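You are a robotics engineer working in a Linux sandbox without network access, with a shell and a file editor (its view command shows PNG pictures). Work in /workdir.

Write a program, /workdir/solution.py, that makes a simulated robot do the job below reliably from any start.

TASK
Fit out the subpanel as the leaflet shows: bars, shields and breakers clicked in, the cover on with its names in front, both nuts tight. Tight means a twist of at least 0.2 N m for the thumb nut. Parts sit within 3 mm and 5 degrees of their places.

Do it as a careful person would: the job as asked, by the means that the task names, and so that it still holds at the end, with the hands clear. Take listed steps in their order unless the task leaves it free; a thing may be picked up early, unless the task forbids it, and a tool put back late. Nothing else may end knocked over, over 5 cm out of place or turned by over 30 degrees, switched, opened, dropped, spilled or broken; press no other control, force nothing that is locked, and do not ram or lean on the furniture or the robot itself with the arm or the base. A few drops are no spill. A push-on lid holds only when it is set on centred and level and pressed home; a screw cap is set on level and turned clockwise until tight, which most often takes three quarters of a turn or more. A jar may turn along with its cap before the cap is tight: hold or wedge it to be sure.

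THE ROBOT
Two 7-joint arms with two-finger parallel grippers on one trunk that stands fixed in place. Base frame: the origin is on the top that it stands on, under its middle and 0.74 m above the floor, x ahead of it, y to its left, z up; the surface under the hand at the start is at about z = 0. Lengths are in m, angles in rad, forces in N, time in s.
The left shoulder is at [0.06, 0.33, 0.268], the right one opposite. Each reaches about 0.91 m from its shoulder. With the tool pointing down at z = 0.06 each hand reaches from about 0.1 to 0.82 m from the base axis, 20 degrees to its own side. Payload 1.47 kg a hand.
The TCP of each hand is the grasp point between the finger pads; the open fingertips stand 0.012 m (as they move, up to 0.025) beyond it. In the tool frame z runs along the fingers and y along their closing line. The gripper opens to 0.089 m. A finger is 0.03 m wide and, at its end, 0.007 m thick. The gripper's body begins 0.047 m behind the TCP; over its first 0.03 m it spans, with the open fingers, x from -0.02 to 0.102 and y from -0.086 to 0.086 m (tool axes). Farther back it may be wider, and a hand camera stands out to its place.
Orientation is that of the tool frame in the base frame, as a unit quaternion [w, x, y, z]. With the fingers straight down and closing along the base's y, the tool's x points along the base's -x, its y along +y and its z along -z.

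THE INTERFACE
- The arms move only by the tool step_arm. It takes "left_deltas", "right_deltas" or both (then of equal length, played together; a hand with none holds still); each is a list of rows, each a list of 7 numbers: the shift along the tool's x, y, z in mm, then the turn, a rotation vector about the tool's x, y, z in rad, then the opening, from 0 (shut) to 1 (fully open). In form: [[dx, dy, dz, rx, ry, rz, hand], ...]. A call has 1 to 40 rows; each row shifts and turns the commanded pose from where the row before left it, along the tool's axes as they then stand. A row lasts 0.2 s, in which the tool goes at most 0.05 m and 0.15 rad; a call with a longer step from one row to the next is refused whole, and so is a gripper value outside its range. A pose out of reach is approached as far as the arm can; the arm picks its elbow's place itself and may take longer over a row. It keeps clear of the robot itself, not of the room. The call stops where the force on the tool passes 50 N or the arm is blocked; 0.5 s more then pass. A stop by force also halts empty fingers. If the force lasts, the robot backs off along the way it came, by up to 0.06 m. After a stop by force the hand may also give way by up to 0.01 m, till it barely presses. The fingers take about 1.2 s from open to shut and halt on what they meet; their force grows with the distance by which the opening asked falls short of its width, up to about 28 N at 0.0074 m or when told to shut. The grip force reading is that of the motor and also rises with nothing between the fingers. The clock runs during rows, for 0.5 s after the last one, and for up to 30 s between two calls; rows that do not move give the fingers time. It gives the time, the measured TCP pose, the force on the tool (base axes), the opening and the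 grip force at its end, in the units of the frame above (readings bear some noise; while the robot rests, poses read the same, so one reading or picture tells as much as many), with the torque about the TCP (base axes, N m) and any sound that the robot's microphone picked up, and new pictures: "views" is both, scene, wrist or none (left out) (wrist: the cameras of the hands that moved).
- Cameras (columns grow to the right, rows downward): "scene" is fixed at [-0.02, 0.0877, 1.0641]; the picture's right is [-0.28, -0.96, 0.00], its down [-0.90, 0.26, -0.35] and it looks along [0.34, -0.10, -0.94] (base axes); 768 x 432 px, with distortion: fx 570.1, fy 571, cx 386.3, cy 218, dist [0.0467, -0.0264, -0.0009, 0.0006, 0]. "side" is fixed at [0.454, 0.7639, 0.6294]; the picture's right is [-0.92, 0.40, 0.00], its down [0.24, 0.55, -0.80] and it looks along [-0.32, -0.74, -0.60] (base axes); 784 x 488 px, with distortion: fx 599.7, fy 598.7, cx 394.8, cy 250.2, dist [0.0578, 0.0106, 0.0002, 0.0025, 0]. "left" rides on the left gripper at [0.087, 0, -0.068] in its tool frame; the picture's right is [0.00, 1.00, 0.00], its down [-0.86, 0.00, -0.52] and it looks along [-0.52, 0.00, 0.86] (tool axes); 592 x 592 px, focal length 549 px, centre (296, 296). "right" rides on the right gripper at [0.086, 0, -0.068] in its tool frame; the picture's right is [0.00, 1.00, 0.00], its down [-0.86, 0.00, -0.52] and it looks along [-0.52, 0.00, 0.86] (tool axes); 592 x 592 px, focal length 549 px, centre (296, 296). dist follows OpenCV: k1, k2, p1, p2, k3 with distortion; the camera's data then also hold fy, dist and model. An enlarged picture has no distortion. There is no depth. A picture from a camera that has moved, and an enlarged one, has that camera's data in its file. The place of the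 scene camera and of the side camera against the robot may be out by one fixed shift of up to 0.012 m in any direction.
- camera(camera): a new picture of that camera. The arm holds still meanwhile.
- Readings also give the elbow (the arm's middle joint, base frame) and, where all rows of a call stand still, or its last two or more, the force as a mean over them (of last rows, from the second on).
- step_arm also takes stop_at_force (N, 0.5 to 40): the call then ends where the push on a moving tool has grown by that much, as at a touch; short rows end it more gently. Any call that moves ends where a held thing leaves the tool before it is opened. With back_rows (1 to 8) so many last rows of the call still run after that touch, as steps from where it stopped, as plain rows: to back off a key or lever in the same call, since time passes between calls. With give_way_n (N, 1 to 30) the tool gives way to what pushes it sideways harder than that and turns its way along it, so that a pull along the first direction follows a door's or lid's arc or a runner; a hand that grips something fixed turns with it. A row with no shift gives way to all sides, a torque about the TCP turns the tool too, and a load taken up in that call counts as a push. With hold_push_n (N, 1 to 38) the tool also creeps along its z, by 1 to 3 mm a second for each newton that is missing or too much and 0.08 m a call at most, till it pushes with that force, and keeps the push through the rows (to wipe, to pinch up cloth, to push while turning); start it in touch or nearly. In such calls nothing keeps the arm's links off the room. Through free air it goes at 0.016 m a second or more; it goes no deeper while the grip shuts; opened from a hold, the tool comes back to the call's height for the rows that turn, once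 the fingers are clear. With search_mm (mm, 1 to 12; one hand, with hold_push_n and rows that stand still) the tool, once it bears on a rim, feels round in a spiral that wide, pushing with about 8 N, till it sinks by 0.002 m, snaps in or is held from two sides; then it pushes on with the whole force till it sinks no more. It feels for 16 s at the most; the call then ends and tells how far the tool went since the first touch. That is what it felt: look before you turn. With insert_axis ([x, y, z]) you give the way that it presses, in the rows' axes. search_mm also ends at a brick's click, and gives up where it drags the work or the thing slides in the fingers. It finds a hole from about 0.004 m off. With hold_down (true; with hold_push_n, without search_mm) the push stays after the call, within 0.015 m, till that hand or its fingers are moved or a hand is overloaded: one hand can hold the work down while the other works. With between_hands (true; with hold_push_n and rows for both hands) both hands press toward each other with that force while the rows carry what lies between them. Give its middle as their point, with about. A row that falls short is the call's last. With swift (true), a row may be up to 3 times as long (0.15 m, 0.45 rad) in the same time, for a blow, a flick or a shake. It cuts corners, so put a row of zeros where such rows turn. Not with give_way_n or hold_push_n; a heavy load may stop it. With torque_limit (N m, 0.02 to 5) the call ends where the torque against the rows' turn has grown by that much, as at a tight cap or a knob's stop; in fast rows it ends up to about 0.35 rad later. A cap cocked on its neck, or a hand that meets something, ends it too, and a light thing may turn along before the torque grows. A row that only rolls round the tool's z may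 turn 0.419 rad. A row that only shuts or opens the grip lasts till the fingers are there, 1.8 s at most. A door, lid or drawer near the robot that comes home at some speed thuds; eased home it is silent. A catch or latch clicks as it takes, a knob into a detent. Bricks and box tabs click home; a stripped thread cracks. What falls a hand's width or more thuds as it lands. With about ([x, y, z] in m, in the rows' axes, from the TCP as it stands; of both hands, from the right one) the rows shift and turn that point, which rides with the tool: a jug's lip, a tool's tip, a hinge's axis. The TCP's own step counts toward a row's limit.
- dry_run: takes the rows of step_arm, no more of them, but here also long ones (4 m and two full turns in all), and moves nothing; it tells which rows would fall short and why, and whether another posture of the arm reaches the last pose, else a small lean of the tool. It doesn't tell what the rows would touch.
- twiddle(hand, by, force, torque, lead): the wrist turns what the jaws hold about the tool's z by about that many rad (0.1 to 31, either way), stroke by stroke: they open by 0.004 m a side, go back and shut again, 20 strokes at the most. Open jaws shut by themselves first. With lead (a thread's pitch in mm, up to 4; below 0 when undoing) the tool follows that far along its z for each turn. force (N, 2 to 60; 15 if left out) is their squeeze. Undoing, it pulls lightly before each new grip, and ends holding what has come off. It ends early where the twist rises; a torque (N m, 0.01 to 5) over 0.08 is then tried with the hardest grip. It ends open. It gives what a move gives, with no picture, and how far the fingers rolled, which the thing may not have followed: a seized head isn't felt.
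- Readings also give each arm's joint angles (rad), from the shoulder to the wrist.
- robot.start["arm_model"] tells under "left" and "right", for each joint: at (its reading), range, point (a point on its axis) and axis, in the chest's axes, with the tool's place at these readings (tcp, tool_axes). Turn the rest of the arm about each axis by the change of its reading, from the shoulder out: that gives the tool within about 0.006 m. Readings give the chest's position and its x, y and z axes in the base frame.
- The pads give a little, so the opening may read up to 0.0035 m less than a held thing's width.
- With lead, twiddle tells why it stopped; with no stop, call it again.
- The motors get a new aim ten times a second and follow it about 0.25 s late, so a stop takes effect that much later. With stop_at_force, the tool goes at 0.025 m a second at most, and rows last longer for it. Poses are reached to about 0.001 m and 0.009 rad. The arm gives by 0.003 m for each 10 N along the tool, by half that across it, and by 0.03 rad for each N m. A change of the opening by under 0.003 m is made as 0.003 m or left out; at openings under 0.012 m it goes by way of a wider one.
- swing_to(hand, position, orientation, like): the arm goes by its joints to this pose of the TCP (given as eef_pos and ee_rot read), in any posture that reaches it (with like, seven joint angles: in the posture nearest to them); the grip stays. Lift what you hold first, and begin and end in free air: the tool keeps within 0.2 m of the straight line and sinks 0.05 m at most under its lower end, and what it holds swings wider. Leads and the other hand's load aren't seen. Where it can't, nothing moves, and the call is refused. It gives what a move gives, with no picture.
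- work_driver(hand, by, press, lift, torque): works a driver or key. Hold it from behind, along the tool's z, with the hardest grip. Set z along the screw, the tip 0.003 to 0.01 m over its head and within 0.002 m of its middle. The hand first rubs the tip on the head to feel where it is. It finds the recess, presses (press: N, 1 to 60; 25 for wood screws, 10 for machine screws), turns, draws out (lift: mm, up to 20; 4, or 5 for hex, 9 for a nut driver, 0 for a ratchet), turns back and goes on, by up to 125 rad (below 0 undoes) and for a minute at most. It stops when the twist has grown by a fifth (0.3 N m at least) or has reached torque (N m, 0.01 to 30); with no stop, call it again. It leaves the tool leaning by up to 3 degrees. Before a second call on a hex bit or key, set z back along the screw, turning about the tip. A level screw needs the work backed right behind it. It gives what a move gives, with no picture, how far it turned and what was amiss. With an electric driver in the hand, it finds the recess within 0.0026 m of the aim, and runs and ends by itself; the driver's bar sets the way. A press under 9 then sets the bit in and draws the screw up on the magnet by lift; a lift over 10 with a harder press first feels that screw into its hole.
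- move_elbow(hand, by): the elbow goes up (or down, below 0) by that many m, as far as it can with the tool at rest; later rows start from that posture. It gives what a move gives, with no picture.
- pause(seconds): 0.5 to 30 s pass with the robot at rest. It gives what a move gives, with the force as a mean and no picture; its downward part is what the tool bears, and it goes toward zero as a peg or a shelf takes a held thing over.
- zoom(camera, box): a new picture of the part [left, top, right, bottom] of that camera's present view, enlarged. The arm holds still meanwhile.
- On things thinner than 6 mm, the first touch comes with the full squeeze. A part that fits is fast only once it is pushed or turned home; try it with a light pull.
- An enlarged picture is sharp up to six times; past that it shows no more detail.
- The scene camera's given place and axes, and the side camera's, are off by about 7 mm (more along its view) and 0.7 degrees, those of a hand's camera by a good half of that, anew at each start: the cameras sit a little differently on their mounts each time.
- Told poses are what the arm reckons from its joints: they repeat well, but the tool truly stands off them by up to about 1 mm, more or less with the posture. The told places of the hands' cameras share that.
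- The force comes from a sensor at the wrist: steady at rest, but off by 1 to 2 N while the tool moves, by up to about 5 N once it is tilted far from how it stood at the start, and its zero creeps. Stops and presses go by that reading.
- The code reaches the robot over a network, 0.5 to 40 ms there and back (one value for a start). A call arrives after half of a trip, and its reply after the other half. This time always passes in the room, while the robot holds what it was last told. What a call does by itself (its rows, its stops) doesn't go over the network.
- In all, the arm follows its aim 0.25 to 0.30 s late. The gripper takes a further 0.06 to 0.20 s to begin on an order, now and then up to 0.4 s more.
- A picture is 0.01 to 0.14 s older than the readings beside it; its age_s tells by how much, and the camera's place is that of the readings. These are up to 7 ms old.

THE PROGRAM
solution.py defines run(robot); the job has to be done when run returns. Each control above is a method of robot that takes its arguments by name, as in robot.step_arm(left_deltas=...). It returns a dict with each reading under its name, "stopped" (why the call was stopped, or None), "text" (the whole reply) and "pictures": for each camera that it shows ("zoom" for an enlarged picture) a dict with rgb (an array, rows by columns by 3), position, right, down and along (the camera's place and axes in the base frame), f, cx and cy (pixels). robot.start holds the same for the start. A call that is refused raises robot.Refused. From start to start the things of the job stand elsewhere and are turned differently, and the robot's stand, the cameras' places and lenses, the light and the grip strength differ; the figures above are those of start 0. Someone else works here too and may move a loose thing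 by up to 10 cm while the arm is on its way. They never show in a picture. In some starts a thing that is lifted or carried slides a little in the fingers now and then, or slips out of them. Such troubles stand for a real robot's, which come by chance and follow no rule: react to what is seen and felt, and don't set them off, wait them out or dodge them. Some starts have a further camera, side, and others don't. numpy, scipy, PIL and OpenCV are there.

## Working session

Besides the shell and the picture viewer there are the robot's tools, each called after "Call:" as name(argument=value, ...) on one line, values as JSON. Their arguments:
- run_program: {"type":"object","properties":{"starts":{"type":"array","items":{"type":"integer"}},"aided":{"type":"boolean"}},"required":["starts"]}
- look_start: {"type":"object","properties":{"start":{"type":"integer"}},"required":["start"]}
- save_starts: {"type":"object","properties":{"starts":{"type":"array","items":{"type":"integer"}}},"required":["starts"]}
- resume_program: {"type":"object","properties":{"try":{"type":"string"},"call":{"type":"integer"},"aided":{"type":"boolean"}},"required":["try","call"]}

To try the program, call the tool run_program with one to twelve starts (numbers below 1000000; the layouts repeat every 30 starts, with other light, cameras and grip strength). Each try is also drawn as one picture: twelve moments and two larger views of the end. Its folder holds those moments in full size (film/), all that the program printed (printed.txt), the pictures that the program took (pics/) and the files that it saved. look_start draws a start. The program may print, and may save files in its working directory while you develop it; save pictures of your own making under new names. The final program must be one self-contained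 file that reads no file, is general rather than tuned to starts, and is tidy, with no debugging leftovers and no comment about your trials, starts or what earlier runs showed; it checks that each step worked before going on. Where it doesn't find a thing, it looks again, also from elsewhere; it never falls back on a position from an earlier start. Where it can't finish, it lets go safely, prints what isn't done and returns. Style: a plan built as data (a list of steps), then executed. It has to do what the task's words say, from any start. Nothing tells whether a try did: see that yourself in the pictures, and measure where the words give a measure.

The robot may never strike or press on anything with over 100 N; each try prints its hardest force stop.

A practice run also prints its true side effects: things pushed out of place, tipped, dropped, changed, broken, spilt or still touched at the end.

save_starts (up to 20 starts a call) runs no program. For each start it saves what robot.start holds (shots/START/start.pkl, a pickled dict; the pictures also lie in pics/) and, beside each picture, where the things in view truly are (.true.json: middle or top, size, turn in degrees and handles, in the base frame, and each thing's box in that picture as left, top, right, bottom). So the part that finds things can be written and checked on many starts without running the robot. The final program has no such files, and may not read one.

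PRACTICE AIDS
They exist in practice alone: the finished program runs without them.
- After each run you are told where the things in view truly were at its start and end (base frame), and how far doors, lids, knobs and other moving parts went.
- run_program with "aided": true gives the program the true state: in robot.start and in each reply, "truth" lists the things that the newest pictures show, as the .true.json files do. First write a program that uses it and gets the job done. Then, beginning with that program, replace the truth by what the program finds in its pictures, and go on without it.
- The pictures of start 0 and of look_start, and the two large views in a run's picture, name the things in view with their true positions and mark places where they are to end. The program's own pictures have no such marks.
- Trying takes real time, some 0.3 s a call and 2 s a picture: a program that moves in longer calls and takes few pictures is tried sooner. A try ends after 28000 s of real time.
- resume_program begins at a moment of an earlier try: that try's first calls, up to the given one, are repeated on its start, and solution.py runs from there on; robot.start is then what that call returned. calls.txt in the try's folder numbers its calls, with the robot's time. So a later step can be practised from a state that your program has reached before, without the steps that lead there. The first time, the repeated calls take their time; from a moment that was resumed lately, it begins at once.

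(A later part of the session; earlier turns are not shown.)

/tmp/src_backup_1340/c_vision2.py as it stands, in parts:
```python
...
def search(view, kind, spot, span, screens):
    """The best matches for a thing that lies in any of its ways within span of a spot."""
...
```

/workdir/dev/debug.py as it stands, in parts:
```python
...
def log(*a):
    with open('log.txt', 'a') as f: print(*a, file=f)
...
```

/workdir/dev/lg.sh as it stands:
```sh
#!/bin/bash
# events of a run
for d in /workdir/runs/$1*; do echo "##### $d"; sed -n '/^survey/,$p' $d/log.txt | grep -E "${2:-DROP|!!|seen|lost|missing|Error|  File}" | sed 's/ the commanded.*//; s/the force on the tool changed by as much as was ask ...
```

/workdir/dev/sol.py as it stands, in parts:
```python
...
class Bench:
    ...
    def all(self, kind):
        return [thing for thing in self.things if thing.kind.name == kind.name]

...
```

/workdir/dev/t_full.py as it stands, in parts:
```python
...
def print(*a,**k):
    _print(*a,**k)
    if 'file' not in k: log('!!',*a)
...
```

Call:
run_program(starts=[9,15,22,28], aided=true)

```text
start 9: the program ran to its end; ended at 459 s after 212 calls; force stops 0; side effects: none; picture: runs/021_start9/film.png
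truly, at the start (base frame, m): subpanel box middle [0.287, -0.09, 0.036], turned -15.0 degrees; panel cover middle [0.352, 0.189, 0.037], turned -95.0 degrees; neutral bar middle [0.202, 0.147, 0.02], turned -95.0 degrees; ground bar middle [0.212, 0.256, 0.02], turned -95.0 degrees; lug shield middle [0.195, -0.293, 0.019], turned -84.0 degrees; lug shield middle [0.201, -0.353, 0.019], turned -84.0 degrees; thirty amp breaker middle [0.394, -0.332, 0.039], turned -84.0 degrees; twenty amp breaker middle [0.288, -0.405, 0.039], turned -84.0 degrees; fifteen amp breaker middle [0.407, -0.456, 0.039], turned -84.0 degrees; fifteen amp breaker middle [0.276, -0.282, 0.039], turned -84.0 degrees; twenty amp breaker middle [0.388, -0.271, 0.039], turned -84.0 degrees; thirty amp breaker middle [0.282, -0.344, 0.039], turned -84.0 degrees; twenty amp breaker middle [0.401, -0.394, 0.039], turned -84.0 degrees; fifteen amp breaker middle [0.294, -0.467, 0.039], turned -84.0 degrees; thumb nut middle [0.207, -0.413, 0.017], turned -84.0 degrees; thumb nut middle [0.212, -0.472, 0.017], turned -84.0 degrees
truly, at the end (base frame, m): subpanel box middle [0.286, -0.09, 0.036], turned -15.0 degrees; panel cover middle [0.352, 0.189, 0.037], turned -95.0 degrees; neutral bar middle [0.207, -0.132, 0.033], turned 164.0 degrees; ground bar middle [0.305, -0.158, 0.033], turned -15.0 degrees; lug shield middle [0.268, -0.023, 0.032], turned 141.0 degrees; lug shield middle [0.407, -0.054, 0.017], turned 64.0 degrees; thirty amp breaker middle [0.394, -0.332, 0.039], turned -84.0 degrees; twenty amp breaker middle [0.288, -0.405, 0.039], turned -84.0 degrees; fifteen amp breaker middle [0.407, -0.456, 0.039], turned -84.0 degrees; fifteen amp breaker middle [0.276, -0.282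, 0.039], turned -84.0 degrees; twenty amp breaker middle [0.388, -0.271, 0.039], turned -84.0 degrees; thirty amp breaker middle [0.282, -0.344, 0.039], turned -84.0 degrees; twenty amp breaker middle [0.401, -0.394, 0.039], turned -84.0 degrees; fifteen amp breaker middle [0.294, -0.467, 0.039], turned -84.0 degrees; thumb nut middle [0.207, -0.413, 0.017], turned -84.0 degrees; thumb nut middle [0.212, -0.472, 0.017], turned -84.0 degrees
neutral bar in the white socket: the neutral bar is not in the fingers
ground bar in the green socket: the ground bar is not in the fingers
shield on lug 2: the lug shield is not in the fingers
shield on lug 2: no grip reaches the lug shield
shield on lug 2: no grip reaches the lug shield
shield on lug 2: no grip reaches the lug shield
shield on lug 2: no grip reaches the lug shield
shield on lug 2: no grip reaches the lug shield
shield on lug 2: no grip reaches the lug shield
shield on lug 2: no grip reaches the lug shield
Stopping: shield on lug 2 failed 8 times.
Not done: shield on lug 2; 30 A breaker in slot 1; 20 A breaker in slot 2; 15 A breaker in slot 3; 15 A breaker in slot 4; 20 A breaker in slot 5; 30 A breaker in slot 6; 20 A breaker in slot 7; 15 A breaker in slot 8; cover on; nut 1 tight; nut 2 tight

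start 15: the program ran to its end; ended at 840 s after 354 calls; force stops 0; side effects: none; picture: runs/021_start15/film.png
truly, at the start (base frame, m): subpanel box middle [0.305, 0.134, 0.036], turned -1.0 degrees; panel cover middle [0.348, 0.424, 0.037], turned -86.0 degrees; neutral bar middle [0.207, 0.359, 0.02], turned -86.0 degrees; ground bar middle [0.2, 0.469, 0.02], turned -86.0 degrees; lug shield middle [0.231, -0.114, 0.019], turned -95.0 degrees; lug shield middle [0.226, -0.174, 0.019], turned -95.0 degrees; thirty amp breaker middle [0.421, -0.188, 0.039], turned -95.0 degrees; twenty amp breaker middle [0.303, -0.241, 0.039], turned -95.0 degrees; fifteen amp breaker middle [0.411, -0.312, 0.039], turned -95.0 degrees; fifteen amp breaker middle [0.304, -0.093, 0.021], turned -16.0 degrees; twenty amp breaker middle [0.434, -0.111, 0.021], turned -30.0 degrees; thirty amp breaker middle [0.308, -0.179, 0.039], turned -95.0 degrees; twenty amp breaker middle [0.416, -0.25, 0.039], turned -95.0 degrees; fifteen amp breaker middle [0.298, -0.303, 0.039], turned -95.0 degrees; thumb nut middle [0.222, -0.234, 0.017], turned -95.0 degrees; thumb nut middle [0.21, -0.301, 0.017], turned 41.0 degrees
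truly, at the end (base frame, m): subpanel box middle [0.305, 0.134, 0.036], turned -1.0 degrees; panel cover middle [0.348, 0.424, 0.037], turned -86.0 degrees; neutral bar middle [0.238, 0.074, 0.033], turned -1.0 degrees; ground bar middle [0.34, 0.072, 0.033], turned 179.0 degrees; lug shield middle [0.266, 0.117, 0.025], turned -14.0 degrees; lug shield middle [0.272, 0.195, 0.032], turned -99.0 degrees; thirty amp breaker middle [0.421, -0.188, 0.039], turned -95.0 degrees; twenty amp breaker middle [0.303, -0.241, 0.039], turned -95.0 degrees; fifteen amp breaker middle [0.411, -0.312, 0.039], turned -95.0 degrees; fifteen amp breaker middle [0.304, -0.093, 0.021], turned -17.0 degrees; twenty amp breaker middle [0.434, -0.111, 0.021], turned -31.0 degrees; thirty amp breaker middle [0.308, -0.179, 0.039], turned -95.0 degrees; twenty amp breaker middle [0.416, -0.25, 0.039], turned -95.0 degrees; fifteen amp breaker middle [0.298, -0.303, 0.039], turned -95.0 degrees; thumb nut middle [0.222, -0.234, 0.017], turned -95.0 degrees; thumb nut middle [0.21, -0.301, 0.017], turned 41.0 degrees
neutral bar in the white socket: the neutral bar is not in the fingers
ground bar in the green socket: the ground bar is not in the fingers
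ground bar in the green socket: not found: ground bar
shield on lug 1: the lug shield is not in the fingers
shield on lug 2: no grip reaches the lug shield
shield on lug 2: no grip reaches the lug shield
shield on lug 2: no grip reaches the lug shield
shield on lug 2: no grip reaches the lug shield
shield on lug 2: no grip reaches the lug shield
shield on lug 2: no grip reaches the lug shield
shield on lug 2: no grip reaches the lug shield
shield on lug 2: no grip reaches the lug shield
Stopping: shield on lug 2 failed 8 times.
Not done: shield on lug 2; 30 A breaker in slot 1; 20 A breaker in slot 2; 15 A breaker in slot 3; 15 A breaker in slot 4; 20 A breaker in slot 5; 30 A breaker in slot 6; 20 A breaker in slot 7; 15 A breaker in slot 8; cover on; nut 1 tight; nut 2 tight

start 22: the program ran to its end; ended at 1827 s after 843 calls; force stops 0; side effects: none; picture: runs/021_start22/film.png
truly, at the start (base frame, m): subpanel box middle [0.279, -0.03, 0.036], turned -177.0 degrees; panel cover middle [0.352, 0.311, 0.037], turned -79.0 degrees; neutral bar middle [0.219, 0.231, 0.02], turned -79.0 degrees; ground bar middle [0.208, 0.321, 0.015], turned -156.0 degrees; lug shield middle [0.226, -0.203, 0.019], turned -90.0 degrees; lug shield middle [0.225, -0.263, 0.019], turned -90.0 degrees; thirty amp breaker middle [0.42, -0.263, 0.039], turned -90.0 degrees; twenty amp breaker middle [0.307, -0.324, 0.039], turned -90.0 degrees; fifteen amp breaker middle [0.42, -0.387, 0.039], turned -90.0 degrees; fifteen amp breaker middle [0.308, -0.2, 0.039], turned -90.0 degrees; twenty amp breaker middle [0.421, -0.201, 0.039], turned -90.0 degrees; thirty amp breaker middle [0.307, -0.262, 0.039], turned -90.0 degrees; twenty amp breaker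 middle [0.427, -0.336, 0.021], turned 87.0 degrees; fifteen amp breaker middle [0.322, -0.369, 0.021], turned -80.0 degrees; thumb nut middle [0.217, -0.337, 0.017], turned -61.0 degrees; thumb nut middle [0.225, -0.383, 0.017], turned -90.0 degrees
truly, at the end (base frame, m): subpanel box middle [0.279, -0.03, 0.036], turned -178.0 degrees; panel cover middle [0.278, -0.029, 0.068], turned -177.0 degrees; neutral bar middle [0.342, 0.034, 0.033], turned 3.0 degrees; ground bar middle [0.24, 0.03, 0.033], turned 2.0 degrees; lug shield middle [0.247, -0.091, 0.032], turned -101.0 degrees; lug shield middle [0.316, -0.088, 0.032], turned -76.0 degrees; thirty amp breaker middle [0.241, -0.031, 0.044], turned -177.0 degrees; twenty amp breaker middle [0.342, -0.027, 0.044], turned -178.0 degrees; fifteen amp breaker middle [0.317, -0.028, 0.044], turned -178.0 degrees; fifteen amp breaker middle [0.292, -0.029, 0.044], turned -178.0 degrees; twenty amp breaker middle [0.215, -0.032, 0.044], turned -177.0 degrees; thirty amp breaker middle [0.368, -0.026, 0.044], turned -177.0 degrees; twenty amp breaker middle [0.266, -0.03, 0.044], turned -178.0 degrees; fifteen amp breaker middle [0.19, -0.034, 0.044], turned -177.0 degrees; thumb nut middle [0.366, -0.438, 0.008], turned 71.0 degrees; thumb nut middle [0.385, -0.089, 0.067], turned -18.0 degrees
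ground bar in the green socket: the ground bar is not in the fingers
shield on lug 1: the lug shield is not in the fingers
shield on lug 2: the left hand has no free way
shield on lug 2: the lug shield is not where it was
shield on lug 2: the lug shield is not in the fingers
20 A breaker in slot 2: the 20 A breaker sits askew in the fingers
15 A breaker in slot 3: the 15 A breaker is not in the fingers
15 A breaker in slot 4: the 15 A breaker is not in the fingers
15 A breaker in slot 4: the 15 A breaker sits askew in the fingers
20 A breaker in slot 5: the 20 A breaker is not in the fingers
30 A breaker in slot 6: the 30 A breaker is not in the fingers
20 A breaker in slot 7: the 20 A breaker is not in the fingers
15 A breaker in slot 8: the 15 A breaker lies another way
15 A breaker in slot 8: the 15 A breaker lies another way
15 A breaker in slot 8: the 15 A breaker is not in the fingers
nut 1 tight: the thumb nut is not in the fingers
nut 1 tight: the nut is not tight
nut 1 tight: the right hand has no free way
nut 1 tight: the right hand has no free way
nut 1 tight: the thumb nut is not where it was
nut 1 tight: the thumb nut is not where it was
nut 1 tight: the right arm was stopped (stopped in row 12 (right hand): the force on the tool changed by as much as was asked; the commanded pose now lies on the row's line, as far along as the tool got)
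nut 1 tight: the right arm was stopped (stopped in row 12 (right hand): the force on the tool changed by as much as was asked; the commanded pose now lies on the row's line, as far along as the tool got)
Stopping: nut 1 tight failed 8 times.
Not done: nut 1 tight; nut 2 tight

start 28: the program ran to its end; ended at 1274 s after 461 calls; force stops 0; side effects: none; picture: runs/021_start28/film.png
truly, at the start (base frame, m): subpanel box middle [0.294, -0.083, 0.036], turned -90.0 degrees; panel cover middle [0.364, 0.208, 0.037], turned -87.0 degrees; neutral bar middle [0.222, 0.145, 0.02], turned -87.0 degrees; ground bar middle [0.227, 0.238, 0.015], turned 51.0 degrees; lug shield middle [0.221, -0.312, 0.019], turned -92.0 degrees; lug shield middle [0.219, -0.372, 0.019], turned -92.0 degrees; thirty amp breaker middle [0.414, -0.377, 0.039], turned -92.0 degrees; twenty amp breaker middle [0.3, -0.436, 0.039], turned -92.0 degrees; fifteen amp breaker middle [0.411, -0.501, 0.039], turned -92.0 degrees; fifteen amp breaker middle [0.303, -0.312, 0.039], turned -92.0 degrees; twenty amp breaker middle [0.441, -0.295, 0.021], turned -156.0 degrees; thirty amp breaker middle [0.301, -0.374, 0.039], turned -92.0 degrees; twenty amp breaker middle [0.412, -0.439, 0.039], turned -92.0 degrees; fifteen amp breaker middle [0.307, -0.501, 0.021], turned 70.0 degrees; thumb nut middle [0.218, -0.432, 0.017], turned -92.0 degrees; thumb nut middle [0.216, -0.492, 0.017], turned -92.0 degrees
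truly, at the end (base frame, m): subpanel box middle [0.294, -0.083, 0.036], turned -90.0 degrees; panel cover middle [0.364, 0.208, 0.037], turned -87.0 degrees; neutral bar middle [0.233, -0.017, 0.034], turned -90.0 degrees; ground bar middle [0.227, 0.238, 0.015], turned 51.0 degrees; lug shield middle [0.221, -0.312, 0.019], turned -92.0 degrees; lug shield middle [0.219, -0.372, 0.019], turned -92.0 degrees; thirty amp breaker middle [0.414, -0.377, 0.039], turned -92.0 degrees; twenty amp breaker middle [0.3, -0.436, 0.039], turned -92.0 degrees; fifteen amp breaker middle [0.411, -0.501, 0.039], turned -92.0 degrees; fifteen amp breaker middle [0.303, -0.312, 0.039], turned -92.0 degrees; twenty amp breaker middle [0.441, -0.295, 0.021], turned -156.0 degrees; thirty amp breaker middle [0.301, -0.374, 0.039], turned -92.0 degrees; twenty amp breaker middle [0.412, -0.439, 0.039], turned -92.0 degrees; fifteen amp breaker middle [0.307, -0.501, 0.021], turned 70.0 degrees; thumb nut middle [0.218, -0.432, 0.017], turned -92.0 degrees; thumb nut middle [0.216, -0.492, 0.017], turned -92.0 degrees
neutral bar in the white socket: the neutral bar is not in the fingers
neutral bar in the white socket: the left hand has no free way
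neutral bar in the white socket: the left hand has no free way
neutral bar in the white socket: not found: neutral bar
neutral bar in the white socket: the left hand has no free way
neutral bar in the white socket: the left hand has no free way
neutral bar in the white socket: the left hand has no free way
neutral bar in the white socket: the left hand has no free way
Stopping: neutral bar in the white socket failed 8 times.
Not done: neutral bar in the white socket; ground bar in the green socket; shield on lug 1; shield on lug 2; 30 A breaker in slot 1; 20 A breaker in slot 2; 15 A breaker in slot 3; 15 A breaker in slot 4; 20 A breaker in slot 5; 30 A breaker in slot 6; 20 A breaker in slot 7; 15 A breaker in slot 8; cover on; nut 1 tight; nut 2 tight
While clearing the left hand: the left hand has no free way
```

```bash
cd /workdir/dev; ./lg.sh 021_start22 "DROP|!!|found|lost|missing" | cut -c1-110; ./lg.sh 021_start28 | head -14;  ./lg.sh 021_start15 | head -18
```

```text
##### /workdir/runs/021_start22
 DROP ground bar [260. 500. 68.]
!! ground bar in the green socket: the ground bar is not in the fingers
 found ground bar [264.5 510.7 4.9] ERR [ 1.5 1.7 -1.1] tilt 90/90
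 DROP lug shield [ 283. -140. 97.]
!! shield on lug 1: the lug shield is not in the fingers
 found lug shield [ 209.2 -177.3 19.2] ERR [-0.8 0.7 -0.8] tilt 90/90
!! shield on lug 2: the left hand has no free way
!! shield on lug 2: the lug shield is not where it was
 found lug shield [ 228.9 -200. 18.9] ERR [-1.1 1. -1.1] tilt 90/90
 DROP lug shield [ 301. -479. 36.]
!! shield on lug 2: the lug shield is not in the fingers
 found lug shield [ 264.5 -457.9 9. ] ERR [-0.5 1.1 -1. ] tilt 0/0
!! 20 A br in slot 2: the 20 A br sits askew in the fingers
 DROP 15 A br [ 322. -119. 119.]
!! 15 A br in slot 3: the 15 A br is not in the fingers
 found 15 A br [ 290.5 -156.4 18.9] ERR [-0.5 1.6 -0.1] tilt 74/75
 DROP 15 A br [ 364. -140. 169.]
!! 15 A br in slot 4: the 15 A br is not in the fingers
 found 15 A br [ 279.9 -151.1 18.3] ERR [-0.1 0.9 0.3] tilt 76/76
!! 15 A br in slot 4: the 15 A br sits askew in the fingers
 DROP 20 A br [ 340. -519. 85.]
!! 20 A br in slot 5: the 20 A br is not in the fingers
 found 20 A br [ 347.2 -556.3 12.6] ERR [0.2 1.7 0.6] tilt 90/90
 DROP 30 A br [ 389. -171. 126.]
!! 30 A br in slot 6: the 30 A br is not in the fingers
 found 30 A br [ 321.7 -225.7 19.6] ERR [-0.3 0.3 -1.4] tilt 90/90
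 DROP 20 A br [ 367. -482. 81.]
!! 20 A br in slot 7: the 20 A br is not in the fingers
 found 20 A br [ 336.2 -493.7 11. ] ERR [ 0.2 1.3 -1. ] tilt 90/90
!! 15 A br in slot 8: the 15 A br lies another way
!! 15 A br in slot 8: the 15 A br lies another way
 DROP 15 A br [ 322. -367. 61.]
!! 15 A br in slot 8: the 15 A br is not in the fingers
 found 15 A br [ 322.8 -366.6 18.2] ERR [-0.2 2.4 -2.8] tilt 90/90
 DROP thumb nut [ 344. -184. 120.]
!! nut 1 tight: the thumb nut is not in the fingers
 found thumb nut [ 382.4 -344.3 20.6] ERR [-0.6 1.7 -1.4] tilt 90/90
!! nut 1 tight: the nut is not tight
 missing thumb nut
 still lost thumb nut [384.9 -87.6 68.4] ERR [-0.1 1.4 1.4] tilt 0/0
 still lost thumb nut [384.9 -87.6 68.4] ERR [-0.1 1.4 1.4] tilt 0/0
 still lost thumb nut [384.9 -87.6 68.4] ERR [-0.1 1.4 1.4] tilt 0/0
 still lost thumb nut [384.9 -87.6 68.4] ERR [-0.1 1.4 1.4] tilt 0/0
 missing thumb nut
 found thumb nut [ 382.6 -344.1 21.7] ERR [-0.4 1.9 -0.3] tilt 90/90
 found thumb nut [ 713.3 -208.2 54.1] ERR [ 328.3 -119.2 -12.9] tilt 0/65
!! nut 1 tight: the right hand has no free way
 missing thumb nut
 found thumb nut [ 382.7 -344.3 21.7] ERR [-0.3 1.7 -0.3] tilt 90/90
!! nut 1 tight: the right hand has no free way
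 missing thumb nut
 found thumb nut [ 382.6 -344.2 21.2] ERR [-0.4 1.8 -0.8] tilt 90/90
!! nut 1 tight: the thumb nut is not where it was
 found thumb nut [ 382.4 -344.3 21.2] ERR [-0.6 1.7 -0.8] tilt 90/90
!! nut 1 tight: the thumb nut is not where it was
 found thumb nut [ 366.1 -436.5 8. ] ERR [ 0.1 1.5 -0. ] tilt 0/180
!! nut 1 tight: the right arm was stopped (stopped in row 12 (right hand): touch;
!! nut 1 tight: the right arm was stopped (stopped in row 12 (right hand): touch;
!! Stopping: nut 1 tight failed 8 times.
!! Not done: nut 1 tight; nut 2 tight
##### /workdir/runs/021_start28
 DROP neutral bar [233. -16. 41.]
!! neutral bar in the white socket: the neutral bar is not in the fingers
 seen neutral bar [68, 70] 0.40 0.63/0.27 [367 93 28] ERR [134.2 110.3 -6.1] tilt 0/90
 seen neutral bar [68, 70] 0.34 0.18/0.49 [ 322 -126 61] ERR [ 89.4 -109.3 26.9] tilt 0/90
 seen neutral bar [68, 70] 0.25 0.12/0.43 [322 -85 89] ERR [ 89. -67.7 54.6] tilt 0/90
 seen neutral bar [68, 70] 0.30 0.64/0.13 [406 122 24] ERR [173.4 139.2 -10.2] tilt 0/90
 seen neutral bar [73, 75, 77] 0.26 0.56/0.22 [365 96 28] ERR [132.3 112.6 -6.4] tilt 0/90
 still lost neutral bar [233.5 -15.9 42.6] ERR [0.5 1.1 8.6] tilt 0/0
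 seen neutral bar [79, 81] 0.64 0.86/0.12 [289 200 24] ERR [ 56.2 216.8 -10.1] tilt 0/89
 seen neutral bar [79, 81] 0.32 0.46/0.37 [381 98 23] ERR [148.1 114.6 -10.7] tilt 0/90
 seen neutral bar [79, 81] 0.29 0.15/0.43 [ 257 -134 30] ERR [ 24.5 -116.8 -4.3] tilt 0/0
 seen neutral bar [79, 81] 0.62 0.62/0.19 [447 126 23] ERR [214.3 143. -11.5] tilt 0/93
 seen neutral bar [83, 85, 87] 0.38 0.53/0.05 [286 214 24] ERR [ 52.8 230.5 -10.3] tilt 0/90
##### /workdir/runs/021_start15
 seen neutral bar [50] 0.65 0.54/0.68 [206 359 20] ERR [-1.3 0.4 -0.2] tilt 0/0
 DROP neutral bar [216. 375. 92.]
!! neutral bar in the white socket: the neutral bar is not in the fingers
 seen neutral bar [63, 65] 0.88 0.90/0.76 [221 378 16] ERR [ 0.6 -0.4 0.7] tilt 90/90
 DROP ground bar [340. 72. 48.]
!! ground bar in the green socket: the ground bar is not in the fingers
 seen ground bar [115, 117] 0.00 0.00/0.19 [200 -86 53] ERR [-139.8 -157.9 18.5] tilt 0/0
 seen ground bar [115, 117] 0.00 0.00/0.30 [218 -93 110] ERR [-122.3 -165.3 76.1] tilt 0/0
 still lost ground bar [339.7 72.4 48. ] ERR [-0.3 0.4 14. ] tilt 0/0
 seen ground bar [119, 121] 0.00 0.00/0.34 [239 -82 9] ERR [-101.4 -153.9 -24.6] tilt 0/0
 seen ground bar [119, 121] 0.23 0.30/0.67 [ 428 -189 61] ERR [ 87.8 -260.5 26.8] tilt 0/62
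 seen ground bar [119, 121] 0.37 0.64/0.83 [ 432 -235 16] ERR [ 91.6 -307.3 -17.7] tilt 0/117
 seen ground bar [119, 121] 0.00 0.00/0.28 [252 -72 66] ERR [ -88.3 -144.4 31.9] tilt 0/0
 seen ground bar [126, 128, 130] 0.00 0.00/0.34 [ 423 -247 32] ERR [ 82.8 -318.9 -2.4] tilt 0/105
 still lost ground bar [339.7 72.4 48. ] ERR [-0.3 0.4 14. ] tilt 0/0
 seen ground bar [134, 137] 0.21 0.53/0.77 [ 414 -213 9] ERR [ 74.2 -284.8 -25. ] tilt 0/0
 seen ground bar [134, 137] 0.00 0.26/0.32 [ 420 -180 51] ERR [ 80.3 -252. 17. ] tilt 0/0
```

```bash
cd /workdir/dev; cat > cx.sh <<'E'
#!/bin/bash
# cx.sh RUN PATTERN before after [nth] [width]
f=$(ls /workdir/runs/$1*/log.txt|head -1); n=$(grep -n "$2" $f | sed -n "${5:-1}p" | cut -d: -f1); sed -n "$((n-$3)),$((n+$4))p" $f | sed "s/ q\[[^]]*\]//; s/ M\[[^]]*\]//; s/{'hand': '[a-z]*'}//; s/{'camera': '[a-z]*'}//; s/  */ /g; s/ the commanded.*//; s/ t[0-9.]* / /" | cut -c1-${6:-200}; echo ...
E
chmod +x cx.sh; ./cx.sh 021_start22 "not tight" 9 0 1 420; ./cx.sh 021_start22 "no free way" 5 6; ./cx.sh 021_start22 "askew" 6 3; ./cx.sh 021_start22 "another way" 4 12; ./cx.sh 021_start28 "no free way" 5 2;  ./cx.sh 021_start22 "was stopped" 8 0
```

```text
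 #718 step_ r p[384.3 -87.5 86.8] F[0.3, 0.0, -0.6] o34.0/0.0 {'torque_limit': 0.12} 
 #719 step_ r p[385.4 -89.3 85.4] F[-0.5, 0.1, -0.9] o34.0/0.0 {'torque_limit': 0.12} {'stopped': 'stopped in row 22 (right hand): the torque grew by the amount asked'}
 #720 step_ r p[385.4 -89.3 85.2] F[-0.2, -0.2, -0.9] o34.0/0.1 
 #721 twidd r p[384.8 -88.9 85.2] F[-0.4, -0.1, -0.8] o40.0/0.1 {'hand': 'right', 'by': 1.2, 'lead': 1.0, 'torque': 0.3} {'stopped': 'the twist at the wrist rose to the torque asked for', 'fingers rolled': '0.367', 'strokes': '2'}
 #722 step_ r p[384.8 -88.7 155.6] F[0.0, -0.2, -0.5] o32.9/0.1 
 #723 camera 
 fit thumb nut [-0.41 -0.23 4.78] [ 0.04 -0.21 0.02] 0.60/0.63 ERR [-0.1 1.4 1.4] tilt 0/0
 seen thumb nut [723] 0.56 0.61/0.63 [385 -88 69] ERR [0.3 1.4 2.1] tilt 0/180
 fit thumb nut [ 0.02 -0. 0.03] [ 0.02 -0.12 -0.03] 0.61/0.63 ERR [0.3 1.4 2.1] tilt 0/180
!! nut 1 tight: the nut is not tight
...
 fit lug shield [-0.26 0.08 0.08] [-0. -0.07 0. ] 0.93/0.81 ERR [ 0.7 -0.2 -0.8] tilt 0/0
 fit lug shield [ 0.05 -0.39 -0.81] [-0.27 -0.11 0. ] 0.94/0.73 ERR [ 1. -0.7 0.3] tilt 0/180
== shield on lug 2 cpu 78
 take left lug shield [ 209. -177. 19.] w 22.599999999992406 dir [1. 0. 0.] cpu 79
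 #162 step_ l p[317.6 -88. 136.1] F[0.0, -0.5, -0.1] o30.0/0.2 
!! shield on lug 2: the left hand has no free way
 #163 step_ l p[317.4 -87.8 169.9] F[0.2, 0.1, -0.3] o30.0/0.0 
 #164 swing l p[369.4 306.8 259.7] F[-0.1, -0.1, -0.1] o30.0/0.1 
 #165 swing l p[169.5 700.1 229.9] F[0.1, -0.3, -0.2] o30.0/0.0 
 #166 swing r p[ 188.7 -155.9 327.2] F[-0.2, 0.1, -0.5] o88.4/0.1 
 #167 camera 
 #168 swing r p[ 239.8 -176.5 327.7] F[0.2, 0.9, 0.0] o88.4/0.2 
...
 #254 swing r p[335.9 -24.8 199.4] F[0.0, 0.8, -1.4] o45.9/27.3 
 #255 step_ r p[335.6 -24.8 148.4] F[-0.4, 0.2, -1.1] o45.9/27.0 
 #256 camera 
 fit 20 A breaker [-1.78 1.51 -0.13] [-0.4 -0.8 0.25] 0.74/0.61 ERR [-1.6 1.4 -0.5] tilt 0/1
 fit 20 A breaker [-1.73 1.78 -0.01] [ 0.25 -0.71 -0.05] 0.74/0.61 ERR [-1.5 1.4 -0.4] tilt 0/1
 fit box [-0.08 0.29 -0. ] [ 0.07 -0.03 0.01] 0.63/0.76 ERR [-0.7 0.8 0.9] tilt 0/0
!! 20 A breaker in slot 2: the 20 A breaker sits askew in the fingers
 #257 step_ r p[335.7 -24.4 169.8] F[0.6, 0.7, -1.6] o45.9/26.9 
 #258 swing r p[ 329.3 -470.5 200.3] F[0.1, 0.6, -1.8] o45.9/27.2 
 #259 step_ l p[169.6 700.2 229.7] F[-0.2, 0.1, -0.2] o88.8/0.0 
...
 #578 swing r p[ 318.5 -388.2 100. ] F[-0.3, -0.2, -1.0] o83.6/0.0 
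 #579 camera 
 fit 15 A breaker [-0.04 -0.08 0.73] [-0.96 -0.33 -0.16] 0.84/0.81 ERR [ 0.4 2. -0.2] tilt 90/91
 fit 15 A breaker [-0.01 -0.18 0.31] [ 0.57 -0.72 -0.01] 0.89/0.85 ERR [0.4 1.9 0.2] tilt 90/89
!! 15 A breaker in slot 8: the 15 A breaker lies another way
 #580 step_ r p[ 318.7 -388.4 170.4] F[-0.1, 0.0, -1.0] o83.6/0.1 
 #581 step_ r p[ 318.9 -388.3 170. ] F[-0.3, 0.2, -1.0] o88.4/0.1 
 #582 swing r p[ 325.4 -358.8 328.1] F[-0.2, -0.6, -0.6] o88.4/0.0 
 #583 camera 
 #584 swing r p[ 334.3 -413.7 327.7] F[-0.2, 0.3, -1.5] o88.4/0.0 
 #585 camera 
 fit 15 A breaker [-0.06 -0.55 1.54] [-0.1 0.04 0.05] 0.89/0.79 ERR [0.3 1.4 1.7] tilt 90/89
 fit thumb nut [-0.13 0. 0.04] [ 0. -0. 0.01] 0.72/0.75 ERR [-0.2 1.1 -0.3] tilt 0/0
 fit thumb nut [-0.19 0.01 0.07] [ 0. -0. 0.01] 0.68/0.78 ERR [-0.1 1.2 -0. ] tilt 0/0
 take right 15 A breaker [ 322. -367. 21.] w 76 dir [ 0. -1. 0.] cpu 208
 #586 step_ r p[ 334.3 -413.7 327.5] F[-0.1, 0.2, -1.3] o83.6/0.0 
 #587 swing r p[ 317.7 -389.8 100. ] F[0.1, 0.1, -1.0] o83.6/0.2 
...
 fit cover [-0.09 0.86 0.41] [-0.08 0.29 -0.01] 0.91/0.90 ERR [ 0.3 -0.3 -0.3] tilt 0/0
 seen neutral bar [157, 160] 0.50 0.66/0.34 [614 102 -2] ERR [380.7 118.7 -35.9] tilt 0/90
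 seen neutral bar [157, 160] 0.51 0.46/0.44 [693 222 72] ERR [459.9 238.5 37.9] tilt 0/113
 seen neutral bar [157, 160] 0.48 0.42/0.36 [702 219 48] ERR [469.4 236.1 14.3] tilt 0/111
 seen neutral bar [157, 160] 0.30 0.49/0.35 [514 521 3] ERR [281.1 538.2 -31.4] tilt 0/90
!! neutral bar in the white socket: the left hand has no free way
 #161 step_ l p[449.6 178. 347.7] F[0.8, -0.1, -0.5] o88.9/0.0 
 #162 swing l p[169.6 700.6 229.7] F[0.6, -0.2, -0.1] o88.9/0.0 
...
 #826 step_ r p[ 393.8 -466. 327.5] F[0.4, -0.1, -0.2] o33.3/0.1 
 #827 swing r p[ 366.3 -436. 98.1] F[0.0, -0.4, 0.1] o33.3/0.1 
 #828 camera 
 fit thumb nut [-0.08 -0.1 0.86] [-0.11 0.19 -0.06] 0.74/0.62 ERR [-0. 1.4 0.8] tilt 0/180
 seen thumb nut [828] 0.77 0.75/0.62 [ 365 -436 6] ERR [-1.3 2. -1.8] tilt 0/180
 fit thumb nut [ 0.72 -0.3 1.4 ] [0.09 0.36 0.3 ] 0.75/0.62 ERR [-0.6 1.7 -0.4] tilt 0/180
 #829 step_ r p[ 365.9 -436.2 73. ] F[0.2, -0.4, -0.7] o33.3/0.1 
 #830 step_ r p[ 366.1 -436. 33.7] F[0.2, 0.0, -0.3] o33.3/0.0 {'stop_at_force': 8} {'stopped': 'stopped in row 12 (right hand): touch'}
!! nut 1 tight: the right arm was stopped (stopped in row 12 (right hand): the force on the tool changed by as much as was asked;
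...
```

```bash
cd /workdir/dev; ./cx.sh 021_start22 "another way" 2 0 2; ./cx.sh 021_start22 "nut is not where" 5 0 1;  ./cx.sh 021_start22 "nut is not where" 12 0 2; ./cx.sh 021_start22 "shield is not where" 8 0 1; python3 - <<'E'
import re,glob
D=[]
for f in glob.glob('/workdir/runs/02*/log.txt')+glob.glob('/workdir/runs/018*/log.txt'):
    L=open(f).read().split('\n'); tk=0
    for i,l in enumerate(L):
        if 'take ' in l and 'breaker' in l: tk=1
        if tk and 'camera' in l:
            tk=0; m=[re.search(r'([-0-9.]+)/([0-9.]+) ERR.*tilt (\d+)',x) for x in L[i+1:i+3]]
            if all(m): D.append((int(m[0][3])>20,round(float(m[0][1])+float(m[0][2])-float(m[1][1])-float(m[1][2]),2)))
print(sorted(d for u,d in D if u)); print(sorted(d for u,d in D if not u))
E
grep -n -B3 "nut is not where" ../runs/021_start22/log.txt | grep camera; grep "seen thumb nut.*90/" ../runs/021_start22/log.txt | cut -c1-90 | head -5
```

```text
 fit 15 A breaker [-0.77 -1.05 -0.09] [-0.51 0.21 0.1 ] 0.90/0.58 ERR [-0.4 0.9 -0.2] tilt 90/90
 fit 15 A breaker [-0.8 -0.98 -0.12] [-0.38 0.32 -0.08] 0.93/0.70 ERR [-0.4 0.9 -0.1] tilt 90/90
!! 15 A breaker in slot 8: the 15 A breaker lies another way
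...
 take right thumb nut [ 383. -344. 21.] w 26.399999999992406 dir [1. 0. 0.] cpu 322
 #791 step_ r p[ 379.3 -352.2 161.2] F[-0.1, -0.2, -0.7] o34.0/0.1 
 #792 swing r p[ 382.2 -344. 105.5] F[-0.5, -0.2, -0.4] o34.0/0.1 
 #793 camera 
 fit thumb nut [0.29 0.39 1.51] [ 0.06 -0.05 0.22] 0.43/0.42 ERR [-0.1 2.2 0.7] tilt 90/90
!! nut 1 tight: the thumb nut is not where it was
...
 #810 step_ r p[ 382.2 -344.4 34.8] F[-0.3, -0.2, 0.0] o33.7/0.1 {'stop_at_force': 8} 
 #811 step_ r p[ 383.1 -344.9 34.9] F[0.0, -0.4, 0.0] o24.8/28.1 
 #812 step_ r p[ 382.6 -345.1 45. ] F[0.1, 0.1, -0.5] o24.8/27.7 {'stop_at_force': 9} 
 #813 step_ r p[ 382. -345. 105.5] F[-0.2, -0.2, -0.7] o24.8/28.0 
 set_down
 #814 swing r p[ 379.9 -439. 97. ] F[-0.1, 0.4, -0.8] o24.8/28.6 
 #815 step_ r p[ 380.5 -438.5 39.9] F[0.1, -0.2, -0.6] o24.8/27.7 {'stop_at_force': 8} 
 #816 step_ r p[ 380.8 -438.7 34.2] F[-0.2, 0.0, -0.5] o24.8/28.4 {'stop_at_force': 4} {'stopped': 'stopped in row 11 (right hand): touch'}
 #817 step_ r p[ 380.9 -438.8 34.1] F[-0.1, -0.4, -0.3] o34.0/0.1 
 #818 step_ r p[ 379.9 -438.5 104.6] F[0.3, -0.1, -0.4] o34.0/0.1 
 #819 camera 
 fit thumb nut [-0.03 1.61 0.72] [-0.08 -0.34 1.86] 0.16/0.31 ERR [14.8 0.5 13.4] tilt 0/90
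!! nut 1 tight: the thumb nut is not where it was
...
 fit thumb nut [ 0.72 0.34 -0.37] [0.01 0. 0.01] 0.61/0.79 ERR [ 0.8 1.5 -0.4] tilt 0/0
 #170 swing r p[ 169.6 -700.5 229.9] F[0.2, 0.9, -0.3] o88.4/0.0 
 take left lug shield [ 209. -177. 19.] w 22.599999999992406 dir [1. 0. 0.] cpu 83
 #171 swing l p[369.9 261.4 260.1] F[0.2, -0.1, 0.0] o30.0/0.0 
 #172 swing l p[ 210.5 -177. 105.9] F[-0.1, -0.5, -0.3] o30.0/0.0 
 #173 camera 
 fit lug shield [ 2.61 -2.04 -0.55] [ 0.04 -0.08 -1.32] 0.00/0.16 ERR [-18.1 21.5 -1.3] tilt 90/90
 fit lug shield [ 3.8 -0.71 -1.79] [ 0.07 -0.18 0.41] 0.00/0.15 ERR [-15.2 23.8 -2.6] tilt 90/90
!! shield on lug 2: the lug shield is not where it was
...
[-0.15, -0.09, -0.0, 0.0, -0.0, 0.0, 0.01, 0.01, 0.01, 0.01, 0.01, 0.01, 0.02, 0.02, 0.02, 0.02, 0.03, 0.06, 0.08, 0.12, 0.13, 0.15, 0.16, 0.17, 0.25, 0.27, 0.28, 0.29, 0.3, 0.31, 0.33, 0.34, 0.34, 0.35, 0.35, 0.36, 0.36, 0.37, 0.38, 0.39, 0.4, 0.42, 0.43, 0.44]
[0.2, 0.25, 0.26, 0.27, 0.28, 0.29, 0.29, 0.29, 0.29, 0.3, 0.3, 0.3, 0.3, 0.31, 0.31, 0.31, 0.31, 0.32, 0.32, 0.32, 0.32, 0.32, 0.32, 0.33, 0.33, 0.33, 0.33, 0.34, 0.35, 0.35, 0.35, 0.35, 0.35, 0.37, 0.37, 0.37, 0.38, 0.39, 0.39, 0.39, 0.39, 0.4, 0.42]
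1229-  #793 camera {'camera': 'right'} 
1268-  #819 camera {'camera': 'right'} 
   seen thumb nut [681, 683] 0.66 0.54/0.54 [ 384 -344   20] ERR [ 0.6  1.6 -2.3] tilt 90/
   seen thumb nut [681, 683] 0.66 0.54/0.55 [ 384 -344   20] ERR [ 0.5  1.8 -2. ] tilt 90/
   seen thumb nut [681, 683] 0.60 0.49/0.52 [ 382 -340   25] ERR [-1.1  5.5  3.3] tilt 90/
   seen thumb nut [685, 687, 689] 0.60 0.51/0.52 [ 382 -344   21] ERR [-0.6  1.7 -1.4] til
   seen thumb nut [738, 741] 0.00 0.00/0.00 [ 536 -234   70] ERR [152.6 112.1  47.9] tilt 
```

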